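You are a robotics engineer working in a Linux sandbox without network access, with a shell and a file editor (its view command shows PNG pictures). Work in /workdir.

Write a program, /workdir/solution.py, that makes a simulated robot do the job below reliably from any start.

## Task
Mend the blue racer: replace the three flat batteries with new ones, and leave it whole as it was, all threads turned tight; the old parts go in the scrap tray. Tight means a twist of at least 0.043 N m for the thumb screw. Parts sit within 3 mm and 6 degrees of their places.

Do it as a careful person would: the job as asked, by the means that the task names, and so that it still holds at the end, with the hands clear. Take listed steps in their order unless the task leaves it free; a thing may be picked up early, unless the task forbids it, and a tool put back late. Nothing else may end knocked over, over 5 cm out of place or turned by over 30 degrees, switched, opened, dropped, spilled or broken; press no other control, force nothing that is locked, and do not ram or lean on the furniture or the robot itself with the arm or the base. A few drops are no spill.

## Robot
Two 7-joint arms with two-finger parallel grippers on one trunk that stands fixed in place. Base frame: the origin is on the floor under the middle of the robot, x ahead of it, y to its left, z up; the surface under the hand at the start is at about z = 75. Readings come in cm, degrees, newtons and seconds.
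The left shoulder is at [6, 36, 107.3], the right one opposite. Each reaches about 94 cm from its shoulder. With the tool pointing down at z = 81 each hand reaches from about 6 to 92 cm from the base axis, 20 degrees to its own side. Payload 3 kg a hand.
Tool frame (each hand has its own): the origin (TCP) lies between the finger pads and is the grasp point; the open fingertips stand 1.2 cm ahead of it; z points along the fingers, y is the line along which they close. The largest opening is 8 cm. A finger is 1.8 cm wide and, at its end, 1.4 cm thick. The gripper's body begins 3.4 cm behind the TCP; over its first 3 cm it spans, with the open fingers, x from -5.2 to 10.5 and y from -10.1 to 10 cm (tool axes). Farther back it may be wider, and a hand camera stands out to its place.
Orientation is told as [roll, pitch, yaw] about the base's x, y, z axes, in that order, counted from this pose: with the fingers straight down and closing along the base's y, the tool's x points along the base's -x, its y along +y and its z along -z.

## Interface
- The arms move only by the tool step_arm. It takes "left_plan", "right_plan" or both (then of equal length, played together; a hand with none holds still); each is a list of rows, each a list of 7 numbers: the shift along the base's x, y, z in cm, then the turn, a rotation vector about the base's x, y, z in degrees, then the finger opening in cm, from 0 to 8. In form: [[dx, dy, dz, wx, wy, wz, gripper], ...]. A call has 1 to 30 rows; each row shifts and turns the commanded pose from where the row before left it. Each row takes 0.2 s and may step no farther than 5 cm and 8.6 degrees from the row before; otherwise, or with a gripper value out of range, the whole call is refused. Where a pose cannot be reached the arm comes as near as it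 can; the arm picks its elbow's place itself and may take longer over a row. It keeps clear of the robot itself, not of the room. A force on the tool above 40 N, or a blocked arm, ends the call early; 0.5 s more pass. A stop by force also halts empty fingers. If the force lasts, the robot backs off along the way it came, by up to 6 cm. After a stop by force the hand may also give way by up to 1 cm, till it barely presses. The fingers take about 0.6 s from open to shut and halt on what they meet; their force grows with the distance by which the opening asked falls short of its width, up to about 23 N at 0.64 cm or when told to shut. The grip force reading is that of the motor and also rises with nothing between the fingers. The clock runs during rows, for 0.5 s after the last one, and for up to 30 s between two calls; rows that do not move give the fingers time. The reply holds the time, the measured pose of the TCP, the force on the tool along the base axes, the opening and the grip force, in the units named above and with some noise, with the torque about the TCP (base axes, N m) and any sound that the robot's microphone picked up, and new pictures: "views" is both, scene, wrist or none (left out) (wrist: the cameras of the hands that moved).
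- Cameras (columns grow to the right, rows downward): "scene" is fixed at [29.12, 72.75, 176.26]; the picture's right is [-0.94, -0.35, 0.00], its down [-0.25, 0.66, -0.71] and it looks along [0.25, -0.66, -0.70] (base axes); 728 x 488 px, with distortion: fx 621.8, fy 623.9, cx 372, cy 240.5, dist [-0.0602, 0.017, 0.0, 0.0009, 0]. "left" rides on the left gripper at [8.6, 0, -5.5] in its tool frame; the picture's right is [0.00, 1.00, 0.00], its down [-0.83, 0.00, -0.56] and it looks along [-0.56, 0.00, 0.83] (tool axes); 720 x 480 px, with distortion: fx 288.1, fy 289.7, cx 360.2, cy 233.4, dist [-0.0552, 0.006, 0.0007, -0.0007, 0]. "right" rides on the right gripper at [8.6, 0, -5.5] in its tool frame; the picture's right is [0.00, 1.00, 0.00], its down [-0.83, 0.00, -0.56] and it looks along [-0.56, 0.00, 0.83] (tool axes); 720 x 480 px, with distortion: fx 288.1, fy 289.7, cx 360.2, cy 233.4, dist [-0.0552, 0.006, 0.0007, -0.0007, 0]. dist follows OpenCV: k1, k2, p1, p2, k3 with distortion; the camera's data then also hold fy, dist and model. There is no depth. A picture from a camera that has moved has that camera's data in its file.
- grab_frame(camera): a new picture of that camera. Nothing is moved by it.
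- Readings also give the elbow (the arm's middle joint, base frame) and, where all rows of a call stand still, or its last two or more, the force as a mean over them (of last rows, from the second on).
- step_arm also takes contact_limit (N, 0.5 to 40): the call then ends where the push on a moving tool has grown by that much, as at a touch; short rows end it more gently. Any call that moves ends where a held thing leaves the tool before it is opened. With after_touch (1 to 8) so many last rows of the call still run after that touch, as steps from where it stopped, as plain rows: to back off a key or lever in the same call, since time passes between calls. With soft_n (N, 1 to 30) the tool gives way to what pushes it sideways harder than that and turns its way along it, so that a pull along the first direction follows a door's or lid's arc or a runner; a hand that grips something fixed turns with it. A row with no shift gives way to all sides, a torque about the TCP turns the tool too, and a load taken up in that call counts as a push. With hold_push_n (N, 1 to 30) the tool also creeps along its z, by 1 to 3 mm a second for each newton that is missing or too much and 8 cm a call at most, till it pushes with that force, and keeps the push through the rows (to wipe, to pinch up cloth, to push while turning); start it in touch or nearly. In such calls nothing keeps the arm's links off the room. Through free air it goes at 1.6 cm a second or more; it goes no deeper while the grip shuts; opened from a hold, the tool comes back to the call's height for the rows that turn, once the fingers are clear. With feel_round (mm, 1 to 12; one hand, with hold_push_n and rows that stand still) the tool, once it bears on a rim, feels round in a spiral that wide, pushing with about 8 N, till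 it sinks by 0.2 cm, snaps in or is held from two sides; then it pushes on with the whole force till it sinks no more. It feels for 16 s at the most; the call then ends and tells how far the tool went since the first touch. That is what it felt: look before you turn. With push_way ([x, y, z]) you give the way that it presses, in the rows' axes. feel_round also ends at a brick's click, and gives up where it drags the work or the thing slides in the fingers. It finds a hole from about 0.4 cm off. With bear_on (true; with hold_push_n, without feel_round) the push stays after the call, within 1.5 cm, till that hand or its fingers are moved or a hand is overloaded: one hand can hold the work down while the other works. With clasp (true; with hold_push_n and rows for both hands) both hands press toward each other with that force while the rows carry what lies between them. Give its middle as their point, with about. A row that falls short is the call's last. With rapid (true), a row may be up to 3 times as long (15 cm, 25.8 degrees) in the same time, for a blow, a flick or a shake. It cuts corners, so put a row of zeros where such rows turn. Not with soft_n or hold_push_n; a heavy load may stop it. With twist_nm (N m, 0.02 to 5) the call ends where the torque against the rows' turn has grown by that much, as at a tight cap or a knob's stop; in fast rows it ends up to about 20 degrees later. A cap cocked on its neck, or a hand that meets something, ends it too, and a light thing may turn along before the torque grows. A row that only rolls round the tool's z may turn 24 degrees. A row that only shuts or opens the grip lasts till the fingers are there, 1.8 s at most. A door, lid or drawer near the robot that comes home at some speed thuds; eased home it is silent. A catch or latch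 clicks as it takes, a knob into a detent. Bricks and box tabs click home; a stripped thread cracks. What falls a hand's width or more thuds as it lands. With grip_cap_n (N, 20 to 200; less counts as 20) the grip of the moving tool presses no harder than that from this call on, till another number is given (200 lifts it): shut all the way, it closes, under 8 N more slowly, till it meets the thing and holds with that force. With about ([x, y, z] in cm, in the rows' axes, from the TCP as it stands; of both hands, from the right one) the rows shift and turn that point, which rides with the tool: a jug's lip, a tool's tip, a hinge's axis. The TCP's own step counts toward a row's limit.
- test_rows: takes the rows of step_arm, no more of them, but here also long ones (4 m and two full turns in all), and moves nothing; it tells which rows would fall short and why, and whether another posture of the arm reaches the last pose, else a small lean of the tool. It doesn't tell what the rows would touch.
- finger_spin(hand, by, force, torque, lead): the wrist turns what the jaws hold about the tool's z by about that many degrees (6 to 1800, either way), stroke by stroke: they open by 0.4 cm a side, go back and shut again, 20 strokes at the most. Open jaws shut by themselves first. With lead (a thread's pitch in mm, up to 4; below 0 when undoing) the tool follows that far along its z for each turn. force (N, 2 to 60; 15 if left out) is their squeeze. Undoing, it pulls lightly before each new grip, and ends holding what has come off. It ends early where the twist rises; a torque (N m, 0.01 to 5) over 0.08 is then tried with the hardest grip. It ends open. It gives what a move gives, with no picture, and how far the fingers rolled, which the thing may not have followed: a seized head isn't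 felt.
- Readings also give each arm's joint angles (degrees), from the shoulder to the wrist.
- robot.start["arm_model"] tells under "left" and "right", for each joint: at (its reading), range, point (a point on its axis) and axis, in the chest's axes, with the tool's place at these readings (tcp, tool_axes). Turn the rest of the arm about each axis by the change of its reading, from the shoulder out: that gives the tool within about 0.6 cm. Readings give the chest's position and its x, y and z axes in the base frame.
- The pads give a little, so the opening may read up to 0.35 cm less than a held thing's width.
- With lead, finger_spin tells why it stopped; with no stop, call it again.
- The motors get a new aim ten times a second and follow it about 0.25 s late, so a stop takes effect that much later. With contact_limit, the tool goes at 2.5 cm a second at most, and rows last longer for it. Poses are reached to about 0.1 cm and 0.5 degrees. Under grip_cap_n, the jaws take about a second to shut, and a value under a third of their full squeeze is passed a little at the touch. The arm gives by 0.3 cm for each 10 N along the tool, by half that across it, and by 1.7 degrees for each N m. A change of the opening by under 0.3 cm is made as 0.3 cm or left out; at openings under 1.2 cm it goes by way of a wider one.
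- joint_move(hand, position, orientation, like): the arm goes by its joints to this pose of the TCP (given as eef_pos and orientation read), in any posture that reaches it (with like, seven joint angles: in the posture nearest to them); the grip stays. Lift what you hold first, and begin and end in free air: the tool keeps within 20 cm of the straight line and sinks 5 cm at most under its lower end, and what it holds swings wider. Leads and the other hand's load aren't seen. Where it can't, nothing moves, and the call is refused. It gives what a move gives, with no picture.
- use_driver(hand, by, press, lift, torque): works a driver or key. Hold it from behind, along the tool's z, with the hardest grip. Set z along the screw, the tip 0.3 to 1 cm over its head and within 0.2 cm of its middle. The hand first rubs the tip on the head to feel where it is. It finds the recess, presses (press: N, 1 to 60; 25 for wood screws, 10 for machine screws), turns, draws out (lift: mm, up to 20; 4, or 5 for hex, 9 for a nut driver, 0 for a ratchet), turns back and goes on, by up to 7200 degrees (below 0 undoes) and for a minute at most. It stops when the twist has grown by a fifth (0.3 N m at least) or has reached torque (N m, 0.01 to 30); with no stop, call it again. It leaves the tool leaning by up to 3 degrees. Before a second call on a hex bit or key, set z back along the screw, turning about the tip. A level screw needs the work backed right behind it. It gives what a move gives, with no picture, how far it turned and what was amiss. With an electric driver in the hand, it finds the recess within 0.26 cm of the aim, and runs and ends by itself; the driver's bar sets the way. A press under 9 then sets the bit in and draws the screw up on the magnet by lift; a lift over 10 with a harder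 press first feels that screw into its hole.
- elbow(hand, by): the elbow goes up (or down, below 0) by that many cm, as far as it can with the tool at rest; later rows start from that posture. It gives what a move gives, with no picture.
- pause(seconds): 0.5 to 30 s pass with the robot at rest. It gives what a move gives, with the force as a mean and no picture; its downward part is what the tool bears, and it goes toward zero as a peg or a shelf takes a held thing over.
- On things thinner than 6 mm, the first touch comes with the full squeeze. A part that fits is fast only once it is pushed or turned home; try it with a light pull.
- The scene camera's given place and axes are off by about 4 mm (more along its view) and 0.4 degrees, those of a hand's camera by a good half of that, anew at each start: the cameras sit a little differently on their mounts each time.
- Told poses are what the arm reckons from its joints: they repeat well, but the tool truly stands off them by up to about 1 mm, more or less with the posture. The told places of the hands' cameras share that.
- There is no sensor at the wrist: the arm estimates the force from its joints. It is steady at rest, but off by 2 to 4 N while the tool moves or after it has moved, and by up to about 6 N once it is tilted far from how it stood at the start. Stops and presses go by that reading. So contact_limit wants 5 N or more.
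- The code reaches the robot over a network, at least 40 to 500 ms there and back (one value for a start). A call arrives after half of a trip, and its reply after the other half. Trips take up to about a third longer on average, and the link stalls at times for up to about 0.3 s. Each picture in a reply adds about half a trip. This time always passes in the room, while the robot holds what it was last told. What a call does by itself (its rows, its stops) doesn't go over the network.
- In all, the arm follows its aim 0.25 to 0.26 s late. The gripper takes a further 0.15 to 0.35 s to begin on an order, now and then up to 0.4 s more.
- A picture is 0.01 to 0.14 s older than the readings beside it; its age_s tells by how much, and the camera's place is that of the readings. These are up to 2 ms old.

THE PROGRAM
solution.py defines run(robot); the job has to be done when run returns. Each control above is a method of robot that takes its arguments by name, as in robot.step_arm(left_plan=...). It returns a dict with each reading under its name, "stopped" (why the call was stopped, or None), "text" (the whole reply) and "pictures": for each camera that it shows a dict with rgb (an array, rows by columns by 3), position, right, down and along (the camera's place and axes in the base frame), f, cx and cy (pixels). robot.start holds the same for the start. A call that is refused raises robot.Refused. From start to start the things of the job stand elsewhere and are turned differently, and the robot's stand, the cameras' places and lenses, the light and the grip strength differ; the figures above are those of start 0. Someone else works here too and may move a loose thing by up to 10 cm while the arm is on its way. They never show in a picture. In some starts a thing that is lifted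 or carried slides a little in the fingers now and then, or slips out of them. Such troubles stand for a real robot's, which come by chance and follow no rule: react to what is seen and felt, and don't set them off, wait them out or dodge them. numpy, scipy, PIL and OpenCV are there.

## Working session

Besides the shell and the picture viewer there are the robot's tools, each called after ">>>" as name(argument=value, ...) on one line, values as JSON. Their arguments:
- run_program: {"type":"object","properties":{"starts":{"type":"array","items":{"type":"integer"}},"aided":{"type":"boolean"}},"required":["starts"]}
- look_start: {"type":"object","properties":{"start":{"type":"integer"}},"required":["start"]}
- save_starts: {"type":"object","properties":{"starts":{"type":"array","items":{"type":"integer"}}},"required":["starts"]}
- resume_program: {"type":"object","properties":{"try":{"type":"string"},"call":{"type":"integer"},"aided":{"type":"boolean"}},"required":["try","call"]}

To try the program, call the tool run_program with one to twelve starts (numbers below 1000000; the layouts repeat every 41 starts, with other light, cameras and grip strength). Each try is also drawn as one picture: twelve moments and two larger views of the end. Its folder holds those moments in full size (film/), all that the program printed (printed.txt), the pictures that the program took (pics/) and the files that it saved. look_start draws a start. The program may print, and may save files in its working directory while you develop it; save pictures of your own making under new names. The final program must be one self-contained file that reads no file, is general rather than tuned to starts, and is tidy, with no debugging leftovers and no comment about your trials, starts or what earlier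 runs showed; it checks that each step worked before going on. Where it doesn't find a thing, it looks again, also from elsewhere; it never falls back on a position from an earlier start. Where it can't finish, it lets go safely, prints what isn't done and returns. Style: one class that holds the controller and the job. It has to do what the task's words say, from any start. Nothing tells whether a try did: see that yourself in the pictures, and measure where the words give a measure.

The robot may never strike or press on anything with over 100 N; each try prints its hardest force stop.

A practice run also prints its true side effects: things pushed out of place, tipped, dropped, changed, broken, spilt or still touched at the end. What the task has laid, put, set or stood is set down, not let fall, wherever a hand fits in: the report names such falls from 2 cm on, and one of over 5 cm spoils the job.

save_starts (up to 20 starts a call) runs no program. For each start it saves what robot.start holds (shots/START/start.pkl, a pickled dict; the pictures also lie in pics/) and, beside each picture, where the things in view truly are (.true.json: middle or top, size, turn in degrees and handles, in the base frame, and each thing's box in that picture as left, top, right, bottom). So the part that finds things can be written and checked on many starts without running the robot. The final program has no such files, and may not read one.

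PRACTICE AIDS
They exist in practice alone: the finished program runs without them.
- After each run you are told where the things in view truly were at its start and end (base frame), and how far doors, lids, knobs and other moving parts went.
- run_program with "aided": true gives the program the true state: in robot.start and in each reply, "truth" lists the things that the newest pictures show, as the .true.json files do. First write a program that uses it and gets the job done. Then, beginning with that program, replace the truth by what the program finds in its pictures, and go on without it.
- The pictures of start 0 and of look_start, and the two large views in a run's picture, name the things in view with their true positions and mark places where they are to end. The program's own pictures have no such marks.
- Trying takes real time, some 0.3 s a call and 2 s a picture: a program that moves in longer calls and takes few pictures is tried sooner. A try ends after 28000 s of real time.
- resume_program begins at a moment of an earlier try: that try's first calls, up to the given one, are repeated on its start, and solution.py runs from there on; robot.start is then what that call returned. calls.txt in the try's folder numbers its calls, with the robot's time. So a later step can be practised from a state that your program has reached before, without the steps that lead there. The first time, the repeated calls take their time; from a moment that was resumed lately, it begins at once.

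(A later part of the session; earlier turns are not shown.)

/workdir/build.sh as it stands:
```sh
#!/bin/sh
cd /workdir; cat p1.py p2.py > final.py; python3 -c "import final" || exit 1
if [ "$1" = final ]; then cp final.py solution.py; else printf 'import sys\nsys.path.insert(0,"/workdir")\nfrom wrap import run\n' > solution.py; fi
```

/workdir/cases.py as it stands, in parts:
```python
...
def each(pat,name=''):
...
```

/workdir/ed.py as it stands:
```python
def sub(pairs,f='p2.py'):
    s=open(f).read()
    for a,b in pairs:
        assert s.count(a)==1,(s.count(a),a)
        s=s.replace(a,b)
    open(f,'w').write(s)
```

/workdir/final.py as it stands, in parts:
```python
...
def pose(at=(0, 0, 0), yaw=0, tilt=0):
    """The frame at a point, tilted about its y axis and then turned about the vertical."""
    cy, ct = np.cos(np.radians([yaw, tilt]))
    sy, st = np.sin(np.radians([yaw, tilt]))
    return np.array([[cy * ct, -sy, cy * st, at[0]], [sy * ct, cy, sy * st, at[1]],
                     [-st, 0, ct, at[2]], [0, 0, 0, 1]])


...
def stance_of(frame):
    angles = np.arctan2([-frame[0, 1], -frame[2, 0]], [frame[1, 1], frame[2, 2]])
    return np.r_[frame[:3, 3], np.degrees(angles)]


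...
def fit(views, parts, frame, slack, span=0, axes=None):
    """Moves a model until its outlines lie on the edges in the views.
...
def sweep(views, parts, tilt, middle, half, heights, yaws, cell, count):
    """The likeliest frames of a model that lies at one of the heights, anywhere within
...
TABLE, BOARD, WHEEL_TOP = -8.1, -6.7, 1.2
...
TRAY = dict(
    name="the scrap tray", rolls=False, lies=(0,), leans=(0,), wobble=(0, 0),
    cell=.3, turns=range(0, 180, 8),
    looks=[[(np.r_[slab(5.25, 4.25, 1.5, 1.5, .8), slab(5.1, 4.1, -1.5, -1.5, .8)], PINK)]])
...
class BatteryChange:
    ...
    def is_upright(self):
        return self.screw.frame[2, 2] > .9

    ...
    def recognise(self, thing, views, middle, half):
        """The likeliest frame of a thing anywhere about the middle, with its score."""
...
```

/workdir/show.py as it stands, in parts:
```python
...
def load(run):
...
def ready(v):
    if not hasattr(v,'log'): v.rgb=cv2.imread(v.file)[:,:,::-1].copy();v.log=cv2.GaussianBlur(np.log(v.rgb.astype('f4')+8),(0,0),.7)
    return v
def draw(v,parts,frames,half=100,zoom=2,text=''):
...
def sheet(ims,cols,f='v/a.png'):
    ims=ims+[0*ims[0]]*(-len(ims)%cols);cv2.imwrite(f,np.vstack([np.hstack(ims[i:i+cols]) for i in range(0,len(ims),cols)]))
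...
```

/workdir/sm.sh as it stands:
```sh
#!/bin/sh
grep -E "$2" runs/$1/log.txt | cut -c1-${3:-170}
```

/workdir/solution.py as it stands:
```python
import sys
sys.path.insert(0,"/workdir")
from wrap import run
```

>>> run_program(starts=[0,19], aided=true)

```text
start 0: the program ran to its end; ended at 1080 s after 495 calls; force stops 0; side effects: none; picture: runs/038_start0/film.png
truly, at the start (base frame, cm): fresh battery middle [64.3, -24.7, 77.7], turned -90.0 degrees; fresh battery middle [64.3, -28.5, 77.7], turned -90.0 degrees; fresh battery middle [64.3, -32.3, 77.7], turned -90.0 degrees; cell cover middle [73.3, -8.9, 83.6], turned -90.0 degrees; thumb screw middle [73.3, -13.9, 83.5], turned -90.0 degrees; rally scrap top [65.5, 12.7, 76.8], turned -90.0 degrees; scrap tray middle [65.5, 12.7, 77.9], turned -90.0 degrees; blue racer middle [73.3, -8.2, 80.5], turned -90.0 degrees; battery job board middle [70.5, -8.0, 78.6], turned -90.0 degrees
truly, at the end (base frame, cm): cell cover middle [73.4, -9.1, 83.6], turned -90.0 degrees; thumb screw middle [73.4, -14.0, 83.5], turned -26.0 degrees; flat battery middle [67.7, 12.3, 77.5], turned -180.0 degrees; flat battery middle [65.8, 12.4, 77.5], turned 1.0 degrees; flat battery middle [63.5, 12.4, 77.5], turned -178.0 degrees; rally scrap top [65.6, 12.5, 76.8], turned -90.0 degrees
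truly, parts that move: test button slides from 0 (shut) to 3 (open) mm: -0 at the start, -0 to -0 on the way, -0 at the end; tester spring slides from 0 (shut) to 3 (open) mm: -0 at the start, -0 to -0 on the way, -0 at the end; tester needle turns from 0 (shut) to 85 (open) degrees: 0 at the start, 0 to 0 on the way, 0 at the end; charger switch slides from 0 (shut) to 14 (open) mm: 0 at the start, 0 to 0 on the way, 0 at the end; green box lid turns from 0 (shut) to 115 (open) degrees: -0 at the start, -0 to -0 on the way, -0 at the end
c493 The racer is mended.
t 1079.6 MB 242

start 19: the program ran to its end; ended at 1193 s after 541 calls; force stops 0; side effects: none; picture: runs/038_start19/film.png
truly, at the start (base frame, cm): fresh battery middle [59.3, -9.7, 77.7], turned -90.0 degrees; fresh battery middle [59.3, -13.5, 77.7], turned -90.0 degrees; fresh battery middle [59.3, -17.3, 77.7], turned -90.0 degrees; cell cover middle [68.3, 6.1, 83.6], turned -90.0 degrees; thumb screw middle [68.3, 1.1, 83.5], turned -90.0 degrees; rally scrap top [60.5, 27.7, 76.8], turned -90.0 degrees; blue racer middle [68.3, 6.8, 80.5], turned -90.0 degrees; scrap tray middle [60.5, 27.7, 77.9], turned -90.0 degrees; battery job board middle [65.5, 7.0, 78.6], turned -90.0 degrees
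truly, at the end (base frame, cm): cell cover middle [68.3, 6.0, 83.6], turned -90.0 degrees; thumb screw middle [68.2, 1.0, 83.5], turned -59.0 degrees; flat battery middle [62.5, 27.7, 77.5], turned -1.0 degrees; flat battery middle [58.3, 27.6, 77.5], turned 180.0 degrees; flat battery middle [59.9, 27.7, 77.5], turned 0.0 degrees; rally scrap top [60.5, 27.7, 76.8], turned -90.0 degrees; scrap tray middle [60.5, 27.7, 77.9], turned -90.0 degrees
truly, parts that move: test button slides from 0 (shut) to 3 (open) mm: -0 at the start, -0 to -0 on the way, -0 at the end; tester spring slides from 0 (shut) to 3 (open) mm: -0 at the start, -0 to -0 on the way, -0 at the end; tester needle turns from 0 (shut) to 85 (open) degrees: 0 at the start, 0 to 0 on the way, 0 at the end; charger switch slides from 0 (shut) to 14 (open) mm: 0 at the start, 0 to 0 on the way, 0 at the end; green box lid turns from 0 (shut) to 115 (open) degrees: -0 at the start, -0 to -0 on the way, -0 at the end; front charger spring slides from 0 (shut) to 3 (open) mm: -0 at the start, -0 to -0 on the way, -0 at the end
c539 The racer is mended.
t 1192.5 MB 264
```

```bash
cd /workdir && for r in 038_start0 038_start19; do echo == $r; ./sm.sh $r 'STEP|PLAN|GRASP|LOWER|HEAD|PRINT|RECOG' 130; done
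```

```text
== 038_start0
STEP 1 survey
   RECOGNISE the scrap tray 35 0.78 [21, 8, -5, 0, 0] err [0.05, 0.01, 0.01]
STEP 2 unscrew
   HEAD 1.35
   HEAD 1.79
STEP 3 stand_screw
   PLAN the thumb screw right [73.37, -14.36, 85.17, 90.0, 0.0] cost 0.3 (0.5, 0, 0, 0)
   GRASP the thumb screw [0.41, 0.0, -0.67, -0.0, 0.02] err ([0.01, -0.15, 0.0], -26.0, 0)
   GRASP the thumb screw [0.41, -0.0, -0.67, -0.0, -0.0] err ([-0.06, -0.1, 0.01], -72.0, 0)
   GRASP the thumb screw [0.41, -0.0, -0.59, -0.0, -0.08] err ([-0.05, -0.13, 0.12], -72.0, 0)
   LOWER the thumb screw 0.1
STEP 4 remove_cover
   PLAN the cover right [73.3, -8.09, 84.48, 89.87, 0.0] cost 0.5 (0.33, 0, 0, 0)
   GRASP the cover [-0.04, 0.0, -0.98, 0.0, -0.0] err ([-0.0, -0.16, -0.03], -89.0, 0)
   LOWER the cover 0.04
STEP 5 <lambda>
   PLAN a flat battery right [73.29, -10.59, 84.58, 89.87, 0.0] cost 12.8 (-0.37, 90, 0, 0)
   GRASP a flat battery [0.2, 0.0, -0.76, 90.0, -0.0] err ([0.05, 0.05, 0.01], -180.0, 1)
   GRASP a flat battery [0.2, -0.0, -0.74, 89.97, -0.04] err ([0.02, -0.06, 0.03], -178.0, 1)
   LOWER a flat battery -0.02
STEP 6 <lambda>
   PLAN a flat battery right [73.3, -8.09, 84.58, 89.87, 0.0] cost 12.8 (-0.37, 90, 0, 0)
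   GRASP a flat battery [-0.28, -0.0, -0.81, 90.02, 0.03] err ([-0.21, 0.02, 0.13], 1.0, 0)
   GRASP a flat battery [-0.28, 0.0, -0.68, 90.08, 0.1] err ([-0.2, -0.09, 0.22], 1.0, 0)
   LOWER a flat battery 0.24
STEP 7 <lambda>
   PLAN a flat battery right [73.3, -5.59, 84.58, 89.87, 0.0] cost 14.7 (-0.37, 90, 0, 0)
   GRASP a flat battery [0.0, 0.0, -0.73, 90.0, -0.0] err ([-0.08, 0.04, -0.02], -180.0, 24)
   GRASP a flat battery [0.0, 0.0, -0.73, 90.0, -0.0] err ([-0.06, 0.01, -0.02], -180.0, 24)
   LOWER a flat battery 0.1
STEP 8 read_bay
STEP 9 <lambda>
   PLAN a new battery right [64.4, -32.37, 78.51, -90.13, 0.0] cost 0.8 (0.4, 90, 0.08, 0)
   GRASP a new battery [0.09, -0.08, -0.78, 89.99, -0.01] err ([-0.01, -0.22, 0.01], -90.0, 0)
   GRASP a new battery [0.09, -0.07, -0.94, 90.07, 0.08] err ([0.0, 0.18, -0.14], 91.0, 0)
   GRASP a new battery [0.09, -0.07, -0.93, 90.13, 0.15] err ([-0.02, 0.19, -0.19], 91.0, 0)
   LOWER a new battery -0.16
STEP 10 <lambda>
   PLAN a new battery right [64.41, -28.57, 78.51, 89.87, 0.0] cost 0.4 (0.4, 90, 0.08, 0)
   GRASP a new battery [0.03, 0.08, -0.74, -90.01, -0.0] err ([0.04, 0.0, 0.02], -90.0, 0)
   GRASP a new battery [0.04, 0.08, -0.9, -89.99, -0.05] err ([0.02, 0.07, -0.16], -90.0, 0)
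   GRASP a new battery [0.04, 0.07, -0.9, -89.99, -0.08] err ([0.06, 0.05, -0.05], -90.0, 0)
   LOWER a new battery -0.15
STEP 11 <lambda>
   PLAN a new battery right [64.42, -24.88, 78.5, 89.87, -8.0] cost 1.2 (0.4, 90, 0.08, 0)
   GRASP a new battery [-0.0, 0.08, -0.85, -90.0, -0.04] err ([0.01, -0.09, 0.0], -90.0, 0)
   GRASP a new battery [0.0, 0.08, -0.88, -90.02, -0.02] err ([0.07, -0.04, -0.04], -90.0, 8)
   GRASP a new battery [0.0, 0.07, -0.85, -90.04, -0.02] err ([-0.04, -0.1, -0.01], -90.0, 8)
   LOWER a new battery -0.07
STEP 12 refit_cover
   PLAN the cover right [76.23, -28.83, 77.81, 90.0, 0.0] cost 0.7 (0.33, 0, 0, 0)
   GRASP the cover [0.05, 0.01, -0.88, -0.04, -0.08] err ([-0.06, -0.05, 0.03], -89.0, 0)
   GRASP the cover [0.05, 0.01, -0.88, -0.04, -0.08] err ([-0.05, 0.02, -0.03], -89.0, 0)
   LOWER the cover 0.01
STEP 13 start_screw
   PLAN the thumb screw right [61.81, -18.85, 78.98, 45.0, 0.0] cost 0.3 (0.5, 0, 0, 0)
   GRASP the thumb screw [0.36, -0.0, -0.64, -0.0, -0.11] err ([-0.06, -0.08, 0.03], -72.0, 0)
   GRASP the thumb screw [0.36, -0.0, -0.67, 0.0, 0.01] err ([0.04, -0.09, -0.07], -27.0, 0)
   GRASP the thumb screw [0.36, -0.0, -0.63, 0.0, 0.11] err ([-0.01, -0.06, 0.01], -27.0, 0)
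   LOWER the thumb screw -0.04
   HEAD 1.46
STEP 14 tighten
   HEAD 1.36
PRINT c493 The racer is mended.
== 038_start19
STEP 1 survey
   RECOGNISE the scrap tray 35 0.75 [21, 8, -5, 0, 0] err [-0.08, -0.04, 0.15]
STEP 2 unscrew
   HEAD 1.35
   HEAD 1.76
STEP 3 stand_screw
   PLAN the thumb screw right [68.25, 0.7, 85.17, 90.0, 0.0] cost 1.3 (0.5, 0, 0, 0)
   GRASP the thumb screw [0.33, 0.0, -0.68, 0.0, 0.0] err ([-0.0, 0.07, -0.02], -57.0, 0)
   GRASP the thumb screw [0.33, 0.0, -0.72, 0.0, -0.04] err ([0.01, 0.05, -0.02], -102.0, 0)
   GRASP the thumb screw [0.33, 0.01, -0.69, 0.0, -0.1] err ([0.04, -0.0, -0.03], -102.0, 0)
   LOWER the thumb screw -0.05
STEP 4 remove_cover
   PLAN the cover right [68.21, 6.94, 84.5, 89.93, 0.0] cost 0.4 (0.33, 0, 0, 0)
   GRASP the cover [0.03, 0.0, -1.01, -0.0, 0.0] err ([0.02, -0.05, 0.01], -90.0, 0)
   LOWER the cover 0.01
STEP 5 <lambda>
   PLAN a flat battery left [68.21, 4.44, 84.6, -90.07, 0.0] cost 13.4 (-0.37, 90, 0, 0)
   GRASP a flat battery [0.04, 0.0, -0.77, -90.0, -0.0] err ([0.22, -0.04, 0.17], 1.0, 23)
   GRASP a flat battery [0.04, 0.0, -0.77, -90.0, -0.0] err ([0.23, -0.02, 0.23], 0.0, 23)
   LOWER a flat battery 0.04
STEP 6 <lambda>
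   PLAN a flat battery left [68.21, 6.94, 84.6, -90.07, 0.0] cost 14.4 (-0.37, 90, 0, 0)
   GRASP a flat battery [0.01, 0.0, -0.75, -90.0, -0.0] err ([0.01, -0.04, 0.05], 180.0, 24)
   GRASP a flat battery [0.01, 0.0, -0.75, -90.0, -0.0] err ([-0.07, 0.03, -0.02], -120.0, 0)
   GRASP a flat battery [0.01, 0.0, -0.75, -90.0, -0.0] err ([-0.04, -0.07, 0.05], 160.0, 0)
   GRASP a flat battery [0.01, 0.0, -0.75, -90.0, -0.0] err ([-0.07, -0.13, -0.02], 80.0, 0)
   GRASP a flat battery [0.01, -0.0, -0.45, -90.01, 0.03] err ([-0.11, -0.04, 0.25], 0.0, 0)
   RECOGNISE the scrap tray 19 0.00 0 err 0 TRUE [[21, 8, -5]]
   GRASP a flat battery [0.01, 0.0, -0.72, -90.03, 0.06] err ([-0.05, -0.04, 0.04], -121.0, 0)
   GRASP a flat battery [0.01, 0.0, -0.72, -90.03, 0.06] err ([-0.03, -0.1, -0.0], 160.0, 0)
   GRASP a flat battery [0.01, 0.0, -0.72, -90.03, 0.06] err ([-0.04, -0.06, 0.04], 80.0, 0)
   GRASP a flat battery [0.01, 0.0, -0.72, -90.03, 0.06] err ([-0.07, -0.04, 0.02], 0.0, 0)
   RECOGNISE the scrap tray 19 0.00 0 err 0 TRUE [[21, 8, -5]]
   GRASP a flat battery [0.01, 0.0, -0.8, -90.04, 0.06] err ([-0.03, -0.03, -0.02], -120.0, 0)
   GRASP a flat battery [0.01, 0.0, -0.73, -90.06, 0.1] err ([0.02, -0.07, 0.02], 160.0, 0)
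   GRASP a flat battery [0.01, 0.0, -0.73, -90.06, 0.1] err ([-0.06, -0.14, 0.05], 80.0, 0)
   GRASP a flat battery [0.01, 0.0, -0.73, -90.06, 0.1] err ([-0.12, -0.1, 0.08], 0.0, 0)
   RECOGNISE the scrap tray 19 0.26 [21, 8, -5, 0, 0] err [0.15, 0.03, 0.32]
   GRASP a flat battery [0.01, 0.0, -0.73, -90.06, 0.1] err ([-0.04, -0.03, 0.03], -120.0, 0)
   GRASP a flat battery [0.01, 0.0, -0.73, -90.06, 0.1] err ([-0.04, -0.04, 0.05], 161.0, 0)
   GRASP a flat battery [0.01, 0.0, -0.73, -90.06, 0.1] err ([-0.08, -0.08, 0.03], 80.0, 0)
   GRASP a flat battery [0.01, 0.0, -0.73, -90.06, 0.1] err ([-0.11, -0.04, 0.05], 0.0, 0)
   RECOGNISE the scrap tray 7 0.91 [21, 8, -5, 0, 0] err [-0.04, -0.09, -0.08]
   GRASP a flat battery [0.01, 0.0, -0.75, -90.1, 0.16] err ([-0.04, -0.04, 0.04], 180.0, 0)
   LOWER a flat battery 0.09
STEP 7 <lambda>
   PLAN a flat battery left [68.21, 9.44, 84.6, -90.07, 0.0] cost 14.7 (-0.37, 90, 0, 0)
   GRASP a flat battery [-0.01, 0.0, -0.74, -90.0, -0.0] err ([0.07, -0.06, 0.07], 0.0, 24)
   GRASP a flat battery [-0.01, 0.0, -0.74, -90.0, -0.0] err ([0.03, -0.02, -0.03], 0.0, 24)
   LOWER a flat battery 0.14
STEP 8 read_bay
STEP 9 <lambda>
   PLAN a new battery left [59.34, -13.55, 78.53, -90.07, 0.0] cost 1.0 (0.4, 90, 0.08, 0)
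   GRASP a new battery [0.09, -0.08, -0.8, 90.02, 0.05] err ([-0.0, -0.16, 0.01], -90.0, 0)
   GRASP a new battery [0.09, -0.08, -0.91, 90.1, 0.16] err ([-0.1, 0.15, -0.14], 91.0, 1)
   GRASP a new battery [0.09, -0.08, -0.9, 90.19, 0.27] err ([-0.04, 0.11, -0.07], 91.0, 1)
   LOWER a new battery -0.17
STEP 10 <lambda>
   PLAN a new battery left [59.34, -17.35, 78.53, -90.07, 0.0] cost 0.4 (0.4, 90, 0.08, 0)
   GRASP a new battery [-0.01, -0.08, -0.86, 90.01, 0.04] err ([0.0, -0.1, 0.01], -90.0, 0)
   GRASP a new battery [-0.01, -0.08, -0.88, 90.05, 0.06] err ([0.0, -0.11, -0.05], -90.0, 0)
   GRASP a new battery [-0.01, -0.07, -0.87, 90.06, 0.05] err ([-0.06, -0.09, -0.03], -90.0, 0)
   LOWER a new battery -0.15
STEP 11 <lambda>
   PLAN a new battery left [59.35, -9.78, 78.53, -90.07, 2.0] cost 0.5 (0.4, 90, 0.08, 0)
   GRASP a new battery [0.05, -0.08, -0.84, 90.01, 0.0] err ([-0.08, -0.11, 0.02], -90.0, 0)
   GRASP a new battery [0.05, -0.08, -1.05, 90.08, 0.09] err ([-0.02, -0.11, -0.08], -89.0, 3)
   GRASP a new battery [0.05, -0.08, -1.05, 90.08, 0.09] err ([-0.06, -0.12, -0.08], -89.0, 3)
   LOWER a new battery -0.33
STEP 12 refit_cover
   PLAN the cover right [71.18, -13.76, 77.81, 90.1, 0.0] cost 1.6 (0.33, 0, 0, 0)
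   GRASP the cover [-0.09, 0.01, -0.88, 0.0, 0.6] err ([-0.05, -0.02, 0.05], -90.0, 0)
   GRASP the cover [-0.09, 0.01, -0.88, 0.0, 0.6] err ([0.01, -0.05, -0.04], -90.0, 0)
   LOWER the cover 0.0
STEP 13 start_screw
   PLAN the thumb screw right [56.58, -3.87, 79.01, 45.0, 0.0] cost 0.3 (0.5, 0, 0, 0)
   GRASP the thumb screw [0.46, 0.0, -0.67, 0.0, -0.13] err ([-0.03, -0.06, -0.04], -102.0, 5)
   GRASP the thumb screw [0.46, 0.0, -0.6, 0.0, -0.21] err ([-0.05, -0.08, -0.02], -57.0, 4)
   GRASP the thumb screw [0.46, 0.01, -0.62, 0.0, -0.28] err ([0.03, -0.09, 0.05], -57.0, 4)
   LOWER the thumb screw -0.01
   HEAD 1.42
STEP 14 tighten
   HEAD 1.33
PRINT c539 The racer is mended.
```

View /workdir/runs/038_start0/film.png

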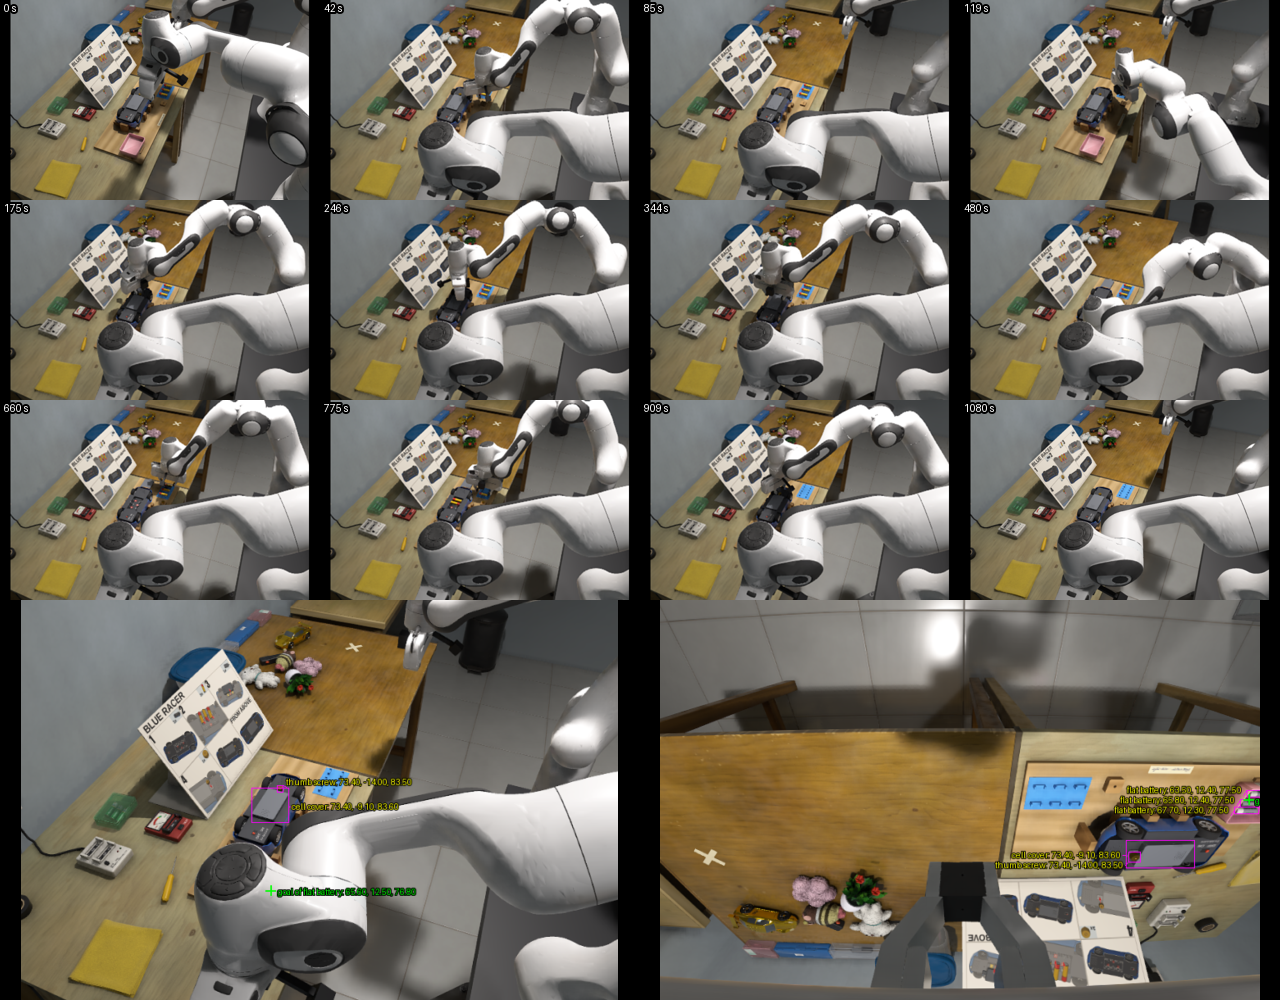

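```bash
cd /workdir && grep -nE "SEE the scrap|fit see<see_tray|RECOGNISE" runs/038_start19/log.txt | cut -c1-150; cat show.py; grep -n -B12 -A3 "SEE the scrap tray False" runs/038_start19/log.txt | cut -c1-170 | head -40
```

```text
102:   RECOGNISE the scrap tray 35 0.75 [21, 8, -5, 0, 0] err [-0.08, -0.04, 0.15]
292:     fit see<see_tray [41] m 0.58 d [-0.21, -0.01, -0.01, -0.78, 0.0]
293:   SEE the scrap tray True [60.21, 27.65, 78.05, 89.42, 0.0] err ([-0.29, -0.05, 0.15], -90.0, 0)
319:     fit see<see_tray [43] m 0.74 d [0.12, -0.02, -0.01, 0.67, -0.0]
320:   SEE the scrap tray True [60.33, 27.63, 78.04, 90.09, 0.0] err ([-0.17, -0.07, 0.14], -90.0, 0)
363:     fit see<see_tray [47] m 0.33 d [0.08, -0.1, -0.0, 0.02, 0.0]
364:   SEE the scrap tray False [60.33, 27.63, 78.04, 90.09, 0.0] err ([-0.17, -0.07, 0.14], -90.0, 0)
414:   RECOGNISE the scrap tray 19 0.00 0 err 0 TRUE [[21, 8, -5]]
464:   RECOGNISE the scrap tray 19 0.00 0 err 0 TRUE [[21, 8, -5]]
514:   RECOGNISE the scrap tray 19 0.26 [21, 8, -5, 0, 0] err [0.15, 0.03, 0.32]
564:   RECOGNISE the scrap tray 7 0.91 [21, 8, -5, 0, 0] err [-0.04, -0.09, -0.08]
590:     fit see<see_tray [65] m 0.82 d [-0.02, 0.03, 0.0, 0.17, 0.0]
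591:   SEE the scrap tray True [60.44, 27.64, 77.83, 90.08, 0.0] err ([-0.06, -0.06, -0.07], -90.0, 0)
637:     fit see<see_tray [69] m 0.72 d [0.07, -0.02, 0.0, -0.2, 0.0]
638:   SEE the scrap tray True [60.51, 27.62, 77.83, 89.88, 0.0] err ([0.01, -0.08, -0.07], -90.0, 0)
664:     fit see<see_tray [71] m 0.85 d [-0.14, 0.0, 0.0, 0.03, 0.0]
665:   SEE the scrap tray True [60.36, 27.62, 77.83, 89.91, 0.0] err ([-0.14, -0.08, -0.07], -90.0, 0)
"""python3 show.py run pattern [max] [half] [zoom]: overlays of fits"""
import sys,pickle,re,glob,os,cv2,numpy as np
import final as F
def load(run):
    views,fits=pickle.load(open(f'runs/{run}/fits.pkl','rb'))
    files=sorted(glob.glob(f'runs/{run}/pics/*.png'),key=lambda f:int(os.path.basename(f).split('_')[0]))
    first={h:[f for f in files if os.path.basename(f)==f'000_{h}.png'] for h in F.SIDE};rest=[f for f in files if not os.path.basename(f).startswith('000_')];k=0
    for v in views:
        v.clear=np.unpackbits(v.clear).reshape(480,720)
        if v.call<=0: v.file=(first[v.hand] or [None])[0]
        else: v.file=rest[k];k+=1
    return views,fits
def ready(v):
    if not hasattr(v,'log'): v.rgb=cv2.imread(v.file)[:,:,::-1].copy();v.log=cv2.GaussianBlur(np.log(v.rgb.astype('f4')+8),(0,0),.7)
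    return v
def draw(v,parts,frames,half=100,zoom=2,text=''):
    ready(v);c=F.project(v,F.place(frames[-1],np.mean([p.mean(0) for p,_ in parts],0))).round().astype(int);im=(255*(v.rgb/255.)**.55).astype('u1')[:,:,::-1].copy()
    im[cv2.Canny(v.clear*255,50,100)>0]=(255,0,255)
    im=cv2.warpAffine(im,np.array([[zoom,0,(half-c[0])*zoom+(zoom-1)/2],[0,zoom,(half-c[1])*zoom+(zoom-1)/2]],float),(int(2*half*zoom),)*2,flags=cv2.INTER_CUBIC)
    for T,col in zip(frames[::-1],((0,255,0),(0,0,255))):
        for P,w in parts:
            o=F.outline(v,T,P,np.eye(3))
            if o:
                for p in o[0][::(1 if col[1] else 3)]: cv2.circle(im,tuple(((p-c+half)*zoom+(zoom-1)/2).round().astype(int).tolist()),1,col,-1)
    cv2.putText(im,text,(3,14),0,.45,(0,255,255));return im
def sheet(ims,cols,f='v/a.png'):
    ims=ims+[0*ims[0]]*(-len(ims)%cols);cv2.imwrite(f,np.vstack([np.hstack(ims[i:i+cols]) for i in range(0,len(ims),cols)]))
np.set_printoptions(suppress=True,linewidth=200,precision=2)
if __name__=='__main__':
    views,fits=load(sys.argv[1]);a=sys.argv[3:]+[None]*3;half=int(a[1] or 110);zoom=float(a[2] or 1.6)
    ims=[draw(views[n],parts,[f0,f1],half,zoom,f'{n} {st} {m:.2f}') for st,ns,parts,f0,f1,m,*_ in fits for n in ns[:1] if re.search(sys.argv[2],f'{st} #{n}#')][:int(a[0] or 15)]
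    sheet(ims,int(1800/ims[0].shape[1]))
352-c243 525.6 l lift_out<pick<take [64.15, 5.7, 84.57] [-0.2, 0.1, -90.0] Fz 0.3 Mz 0.16 w 5.81 j [8, 20, -51]  
353-c244 528.1 l close_on<lift_out<pick [64.15, 5.7, 84.57] [-0.2, 0.1, -89.9] Fz 0.5 Mz 0.18 w 4.97 j [8, 20, -51]  
354-c245 529.5 l pick<take<scrap [64.15, 5.73, 85.36] [-0.2, 0.1, -89.9] Fz -1.5 Mz 0.06 w 4.97 j [8, 20, -51]  
355-c246 531.6 l carry<travel<scrap [57.67, 5.66, 85.29] [-0.2, 0.1, -89.9] Fz 0.8 Mz 0.16 w 4.97 j [8, 22, -48]  
356-c247 532.8 l carry<travel<scrap [57.72, 5.67, 86.4] [-0.2, 0.1, -90.0] Fz -0.1 Mz 0.16 w 4.97 j [8, 22, -48]  
357-c248 536.9 l carry<travel<scrap [62.1, 27.66, 86.53] [0.1, -24.1, -0.3] Fz -0.7 Mz 0.34 w 4.97 j [22, -13, 11]  
358-c249 PIC left
359-     fit see_grasp<look [47] m 0.12 d [-0.03, 0.0, -0.03, -0.0, 0.0]
360-     fit see_grasp<look [47] m 0.1 d [-0.03, 0.0, -0.03, -0.01, 0.02]
361-     fit see_grasp<look [47] m 0.1 d [-0.03, 0.0, -0.02, -0.01, 0.02]
362-   GRASP a flat battery [0.01, 0.0, -0.75, -90.0, -0.0] err ([0.01, -0.04, 0.05], 180.0, 24)
363-     fit see<see_tray [47] m 0.33 d [0.08, -0.1, -0.0, 0.02, 0.0]
364:   SEE the scrap tray False [60.33, 27.63, 78.04, 90.09, 0.0] err ([-0.17, -0.07, 0.14], -90.0, 0)
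365-c250 539.4 l carry<travel<look_round [62.08, 27.64, 93.12] [0.0, -24.2, 0.1] Fz -0.2 Mz 0.16 w 4.97 j [28, -20, 14]  
366-c251 542.3 l carry<travel<look_round [60.33, 27.62, 93.13] [0.0, 0.0, 59.8] Fz 0.9 Mz 0.17 w 4.97 j [35, -27, 62]  
367-c252 PIC left
```

```bash
cd /workdir && python3 - <<'E'
import show as S, final as F, numpy as np
views,fits=S.load('038_start19')
tray=F.pose((60.5,27.7,77.9),90)
ims=[S.draw(views[n],F.TRAY['looks'][0],[tray],170,1.25,f'{n}') for n in (41,43,47,48,49,50,51,65)]
S.sheet(ims,4)
E
```

```text
(no output)
```

View /workdir/v/a.png

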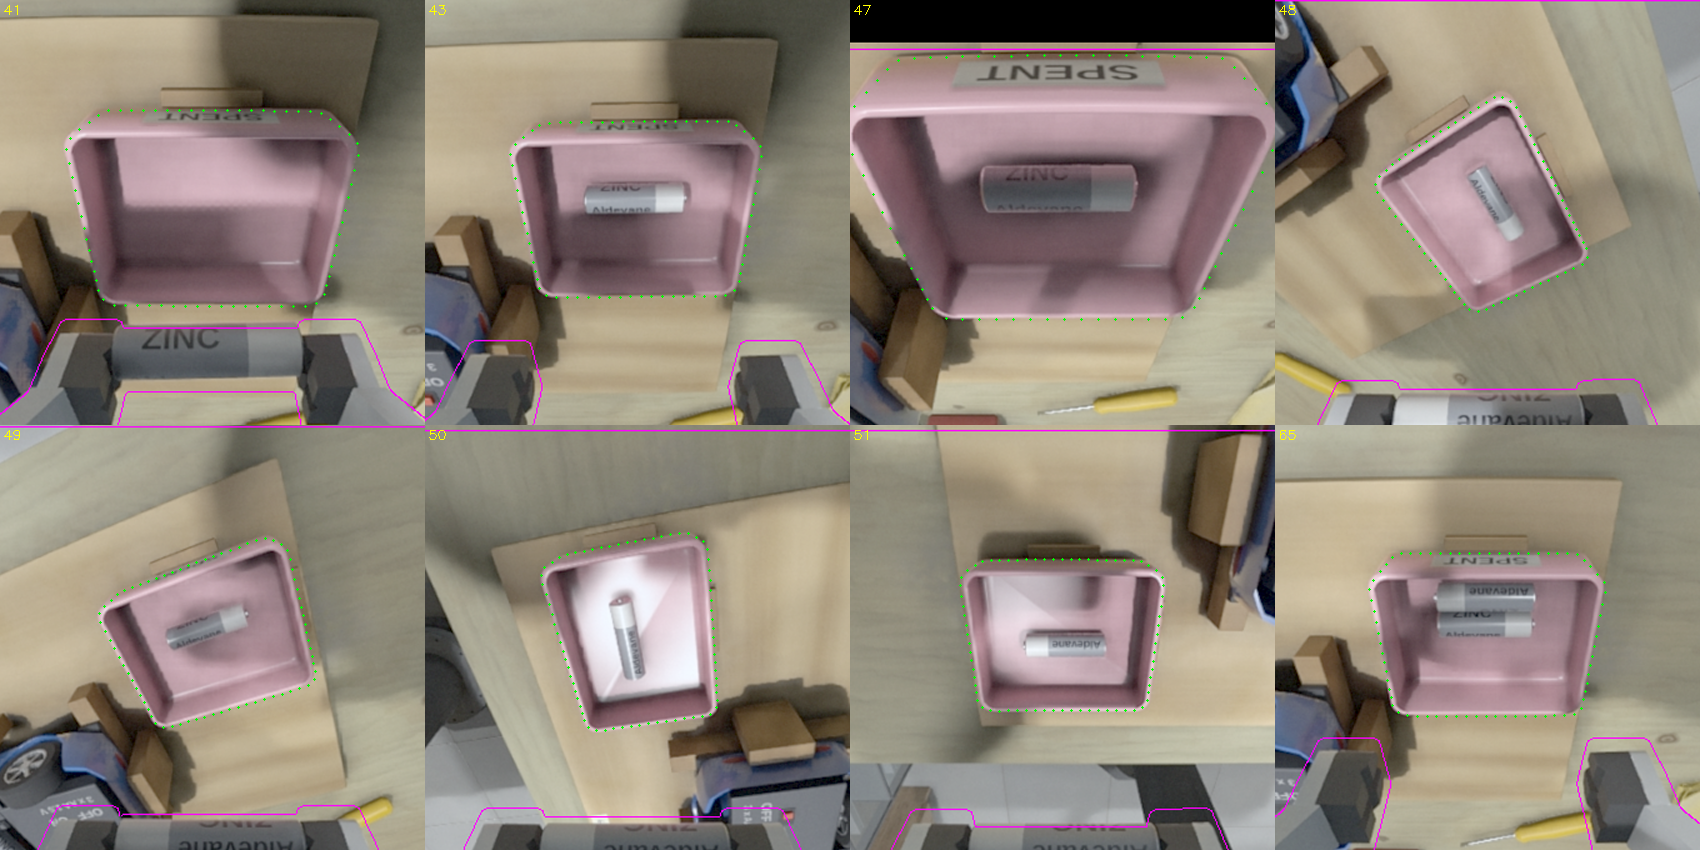

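```bash
cd /workdir && cat cases.py | head -50; python3 - <<'E'
import show as S, final as F, numpy as np, pickle
views,fits=S.load('038_start19')
cases=pickle.load(open('runs/038_start19/cases.pkl','rb'))
c=cases[1];vs=[S.ready(views[n]) for n in c['views']]
print(c['views'],c['middle'],c['half'])
parts=F.TRAY['looks'][0]
heights=c['car'][2,3]+1.5+np.array(F.LOW_SUPPORTS)
for fr in F.sweep(vs,parts,0,c['middle'],c['half'],heights,F.TRAY['turns'],.3,8)[:4]:
    r=F.fit(vs,parts,fr,[.5,.5,.5,0,0,8],.4)
    print(F.stance_of(fr),F.stance_of(r.frame),r.match,r.support)
tray=F.pose((60.5,27.7,77.9),90)
r=F.fit(vs,parts,tray,[.5,.5,.5,0,0,8],.4);print(F.stance_of(r.frame),r.match,r.support)
E
```

```text
import pickle,glob,os,show,final as F,numpy as np,cv2,time
from types import SimpleNamespace as NS
KIND={k['name']:k for k in (F.SCREW,F.COVER,F.FLAT_CELL,F.NEW_CELL,F.TRAY)}
OFF={'the thumb screw':(0,0,-.575),'the cover':(-.95,0,0),'a new battery':(.1,0,0)}
def each(pat,name=''):
    for d in sorted(glob.glob(f'runs/{pat}')):
        if not os.path.exists(d+'/cases.pkl'): continue
        run=d[5:];views,fits=show.load(run)
        for i,c in enumerate(pickle.load(open(d+'/cases.pkl','rb'))):
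            if name not in c['things'][c['k']][0]: continue
            def build(c=c):
                for v in views: v.__dict__.pop('log',None);v.__dict__.pop('rgb',None);v.shades={}
                j=F.BatteryChange(NS(start={}));j.car=c['car'];j.hand='left'
                for n,fr,seen,seat in c['things']:
                    t=j.add(KIND[n],np.eye(4));t.frame=fr;t.seen=seen;t.seat=seat;j.things[-1]=t
                j.screw,j.cover,j.tray=j.things[0],j.things[1],j.things[-1];j.flat=j.things[2:5];j.new=j.things[5:8]
                for t,h in zip(j.things,[F.pose((*F.THREAD,F.SCREW_TIGHT)),F.COVER_SEAT,*[F.pose((x,0,-.1),90) for x in sorted(F.SLOTS)],*F.CLIPS]): t.home=j.car@h
                j.first_views=[show.ready(views[n]) for n in c['first']]
                return j,j.things[c['k']],[show.ready(views[n]) for n in c['views']]
            yield f'{run}:{i}',c,build,views,fits
def err(thing,c):
    if not c['truth']: return 99
    return min(np.linalg.norm(F.place(thing.frame,OFF.get(thing.name,(0,0,0)))-t['centre']) for t in c['truth'])
[48, 49, 50, 51] [60.33 27.63 83.13] 19
[60.63 27.93 79.23 88.    0.  ] [60.33 27.89 79.23 90.01  0.  ] 0.3229166666666667 -0.16666666666666666
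[ 61.23  29.13  76.53 176.     0.  ] [ 61.39  28.64  77.74 179.53   0.  ] 0.3958333333333333 0.2820512820512821
[60.33 25.53 76.53  0.    0.  ] [60.43 25.99 76.36 -0.11 -0.  ] 0.14930555555555555 -1.2350427350427353
[64.53 27.63 78.53 88.    0.  ] [64.81 27.56 77.94 88.93  0.  ] 0.2013888888888889 -0.9145299145299145
[60.44 27.6  77.76 89.9   0.  ] 0.90625 3.4230769230769225
```

```bash
cd /workdir && python3 - <<'E'
import show as S, final as F, numpy as np, pickle,glob
for run in ['038_start19','038_start0','037_start20','037_start22','037_start23','037_start24']:
    views,fits=S.load(run)
    for st,ns,parts,f0,f1,m,slack,span,axes in fits:
        if 'see_tray' in st and st.startswith('see<'):
            v=[S.ready(views[n]) for n in ns]
            o=[]
            for sl in ([.6,.6,.03,0,0,6],[.6,.6,.3,0,0,6],[.6,.6,.3,2,2,6]):
                r=F.fit(v,parts,f0,sl,span);o.append(f'{r.match:.2f} z{r.frame[2,3]:.2f}')
            print(run,ns,o)
E
```

```text
038_start19 [41] ['0.58 z78.05', '0.76 z77.89', '0.75 z77.89']
038_start19 [43] ['0.74 z78.04', '0.72 z77.91', '0.74 z77.91']
038_start19 [47] ['0.33 z78.03', '0.64 z77.86', '0.62 z77.86']
038_start19 [65] ['0.82 z77.83', '0.83 z77.88', '0.83 z77.89']
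038_start19 [69] ['0.72 z77.83', '0.72 z77.84', '0.75 z77.86']
038_start19 [71] ['0.85 z77.83', '0.85 z77.84', '0.87 z77.82']
038_start0 [41] ['0.69 z77.91', '0.68 z77.84', '0.70 z77.84']
038_start0 [43] ['0.65 z77.91', '0.67 z77.92', '0.78 z77.90']
038_start0 [47] ['0.81 z77.91', '0.81 z77.90', '0.81 z77.88']
038_start0 [49] ['0.61 z77.91', '0.64 z77.94', '0.64 z77.93']
038_start0 [53] ['0.71 z77.90', '0.71 z77.88', '0.71 z77.89']
038_start0 [55] ['0.88 z77.90', '0.88 z77.89', '0.87 z77.88']Traceback (most recent call last):
  File "<stdin>", line 3, in <module>
  File "/workdir/show.py", line 5, in load
    views,fits=pickle.load(open(f'runs/{run}/fits.pkl','rb'))
                           ~~~~^^^^^^^^^^^^^^^^^^^^^^^^^^^^^
FileNotFoundError: [Errno 2] No such file or directory: 'runs/037_start20/fits.pkl'
```

```bash
cd /workdir && python3 - <<'E'
from ed import sub
sub([("""        turn = 0 if thing is self.screw and self.is_upright() else 4 * span
""","""        turn = 0 if thing is self.screw and self.is_upright() else 4 * span
        rise = .3 if thing is self.tray else .03
"""),
("[.6, .6, .03, 0, 0, turn], span)","[.6, .6, rise, 0, 0, turn], span)"),
("""        if abs(middle - self.car[:3, 3])[:2].max() < half + 8 and thing is not self.tray:
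""","""        if thing is self.tray:
            areas = [(middle, half, [TABLE]), (middle, half, [BOARD])]
        elif abs(middle - self.car[:3, 3])[:2].max() < half + 8:
"""),
("""[.5, .5, .5, *thing.wobble, 8], .4)""","""[.5, .5, .5, *thing.wobble, 8], 3 * thing.cell)""")])
E
./build.sh && python3 - <<'E'
import cases as C, final as F, numpy as np,time
for name,c,build,views,fits in C.each('038_*','tray'):
    j,t,vs=build();t0=time.time();r=j.recognise(t,vs,c['middle'],c['half']);print(name,round(r.score,2),r.frame is not None and F.stance_of(r.frame),round(time.time()-t0,1))
E
```

```text
038_start0:0 0.78 [ 65.55  12.71  77.9  -90.16  -0.  ] 1.8
038_start19:0 0.76 [60.42 27.66 78.03 90.18  0.  ] 1.2
038_start19:1 0.91 [60.44 27.6  77.76 89.9   0.  ] 0.4
038_start19:2 0.69 [60.46 27.61 77.85 89.91  0.  ] 0.4
038_start19:3 0.54 [ 60.54  27.61  77.89 -89.97   0.  ] 0.5
038_start19:4 0.91 [60.46 27.61 77.8  89.91  0.  ] 0.4
```

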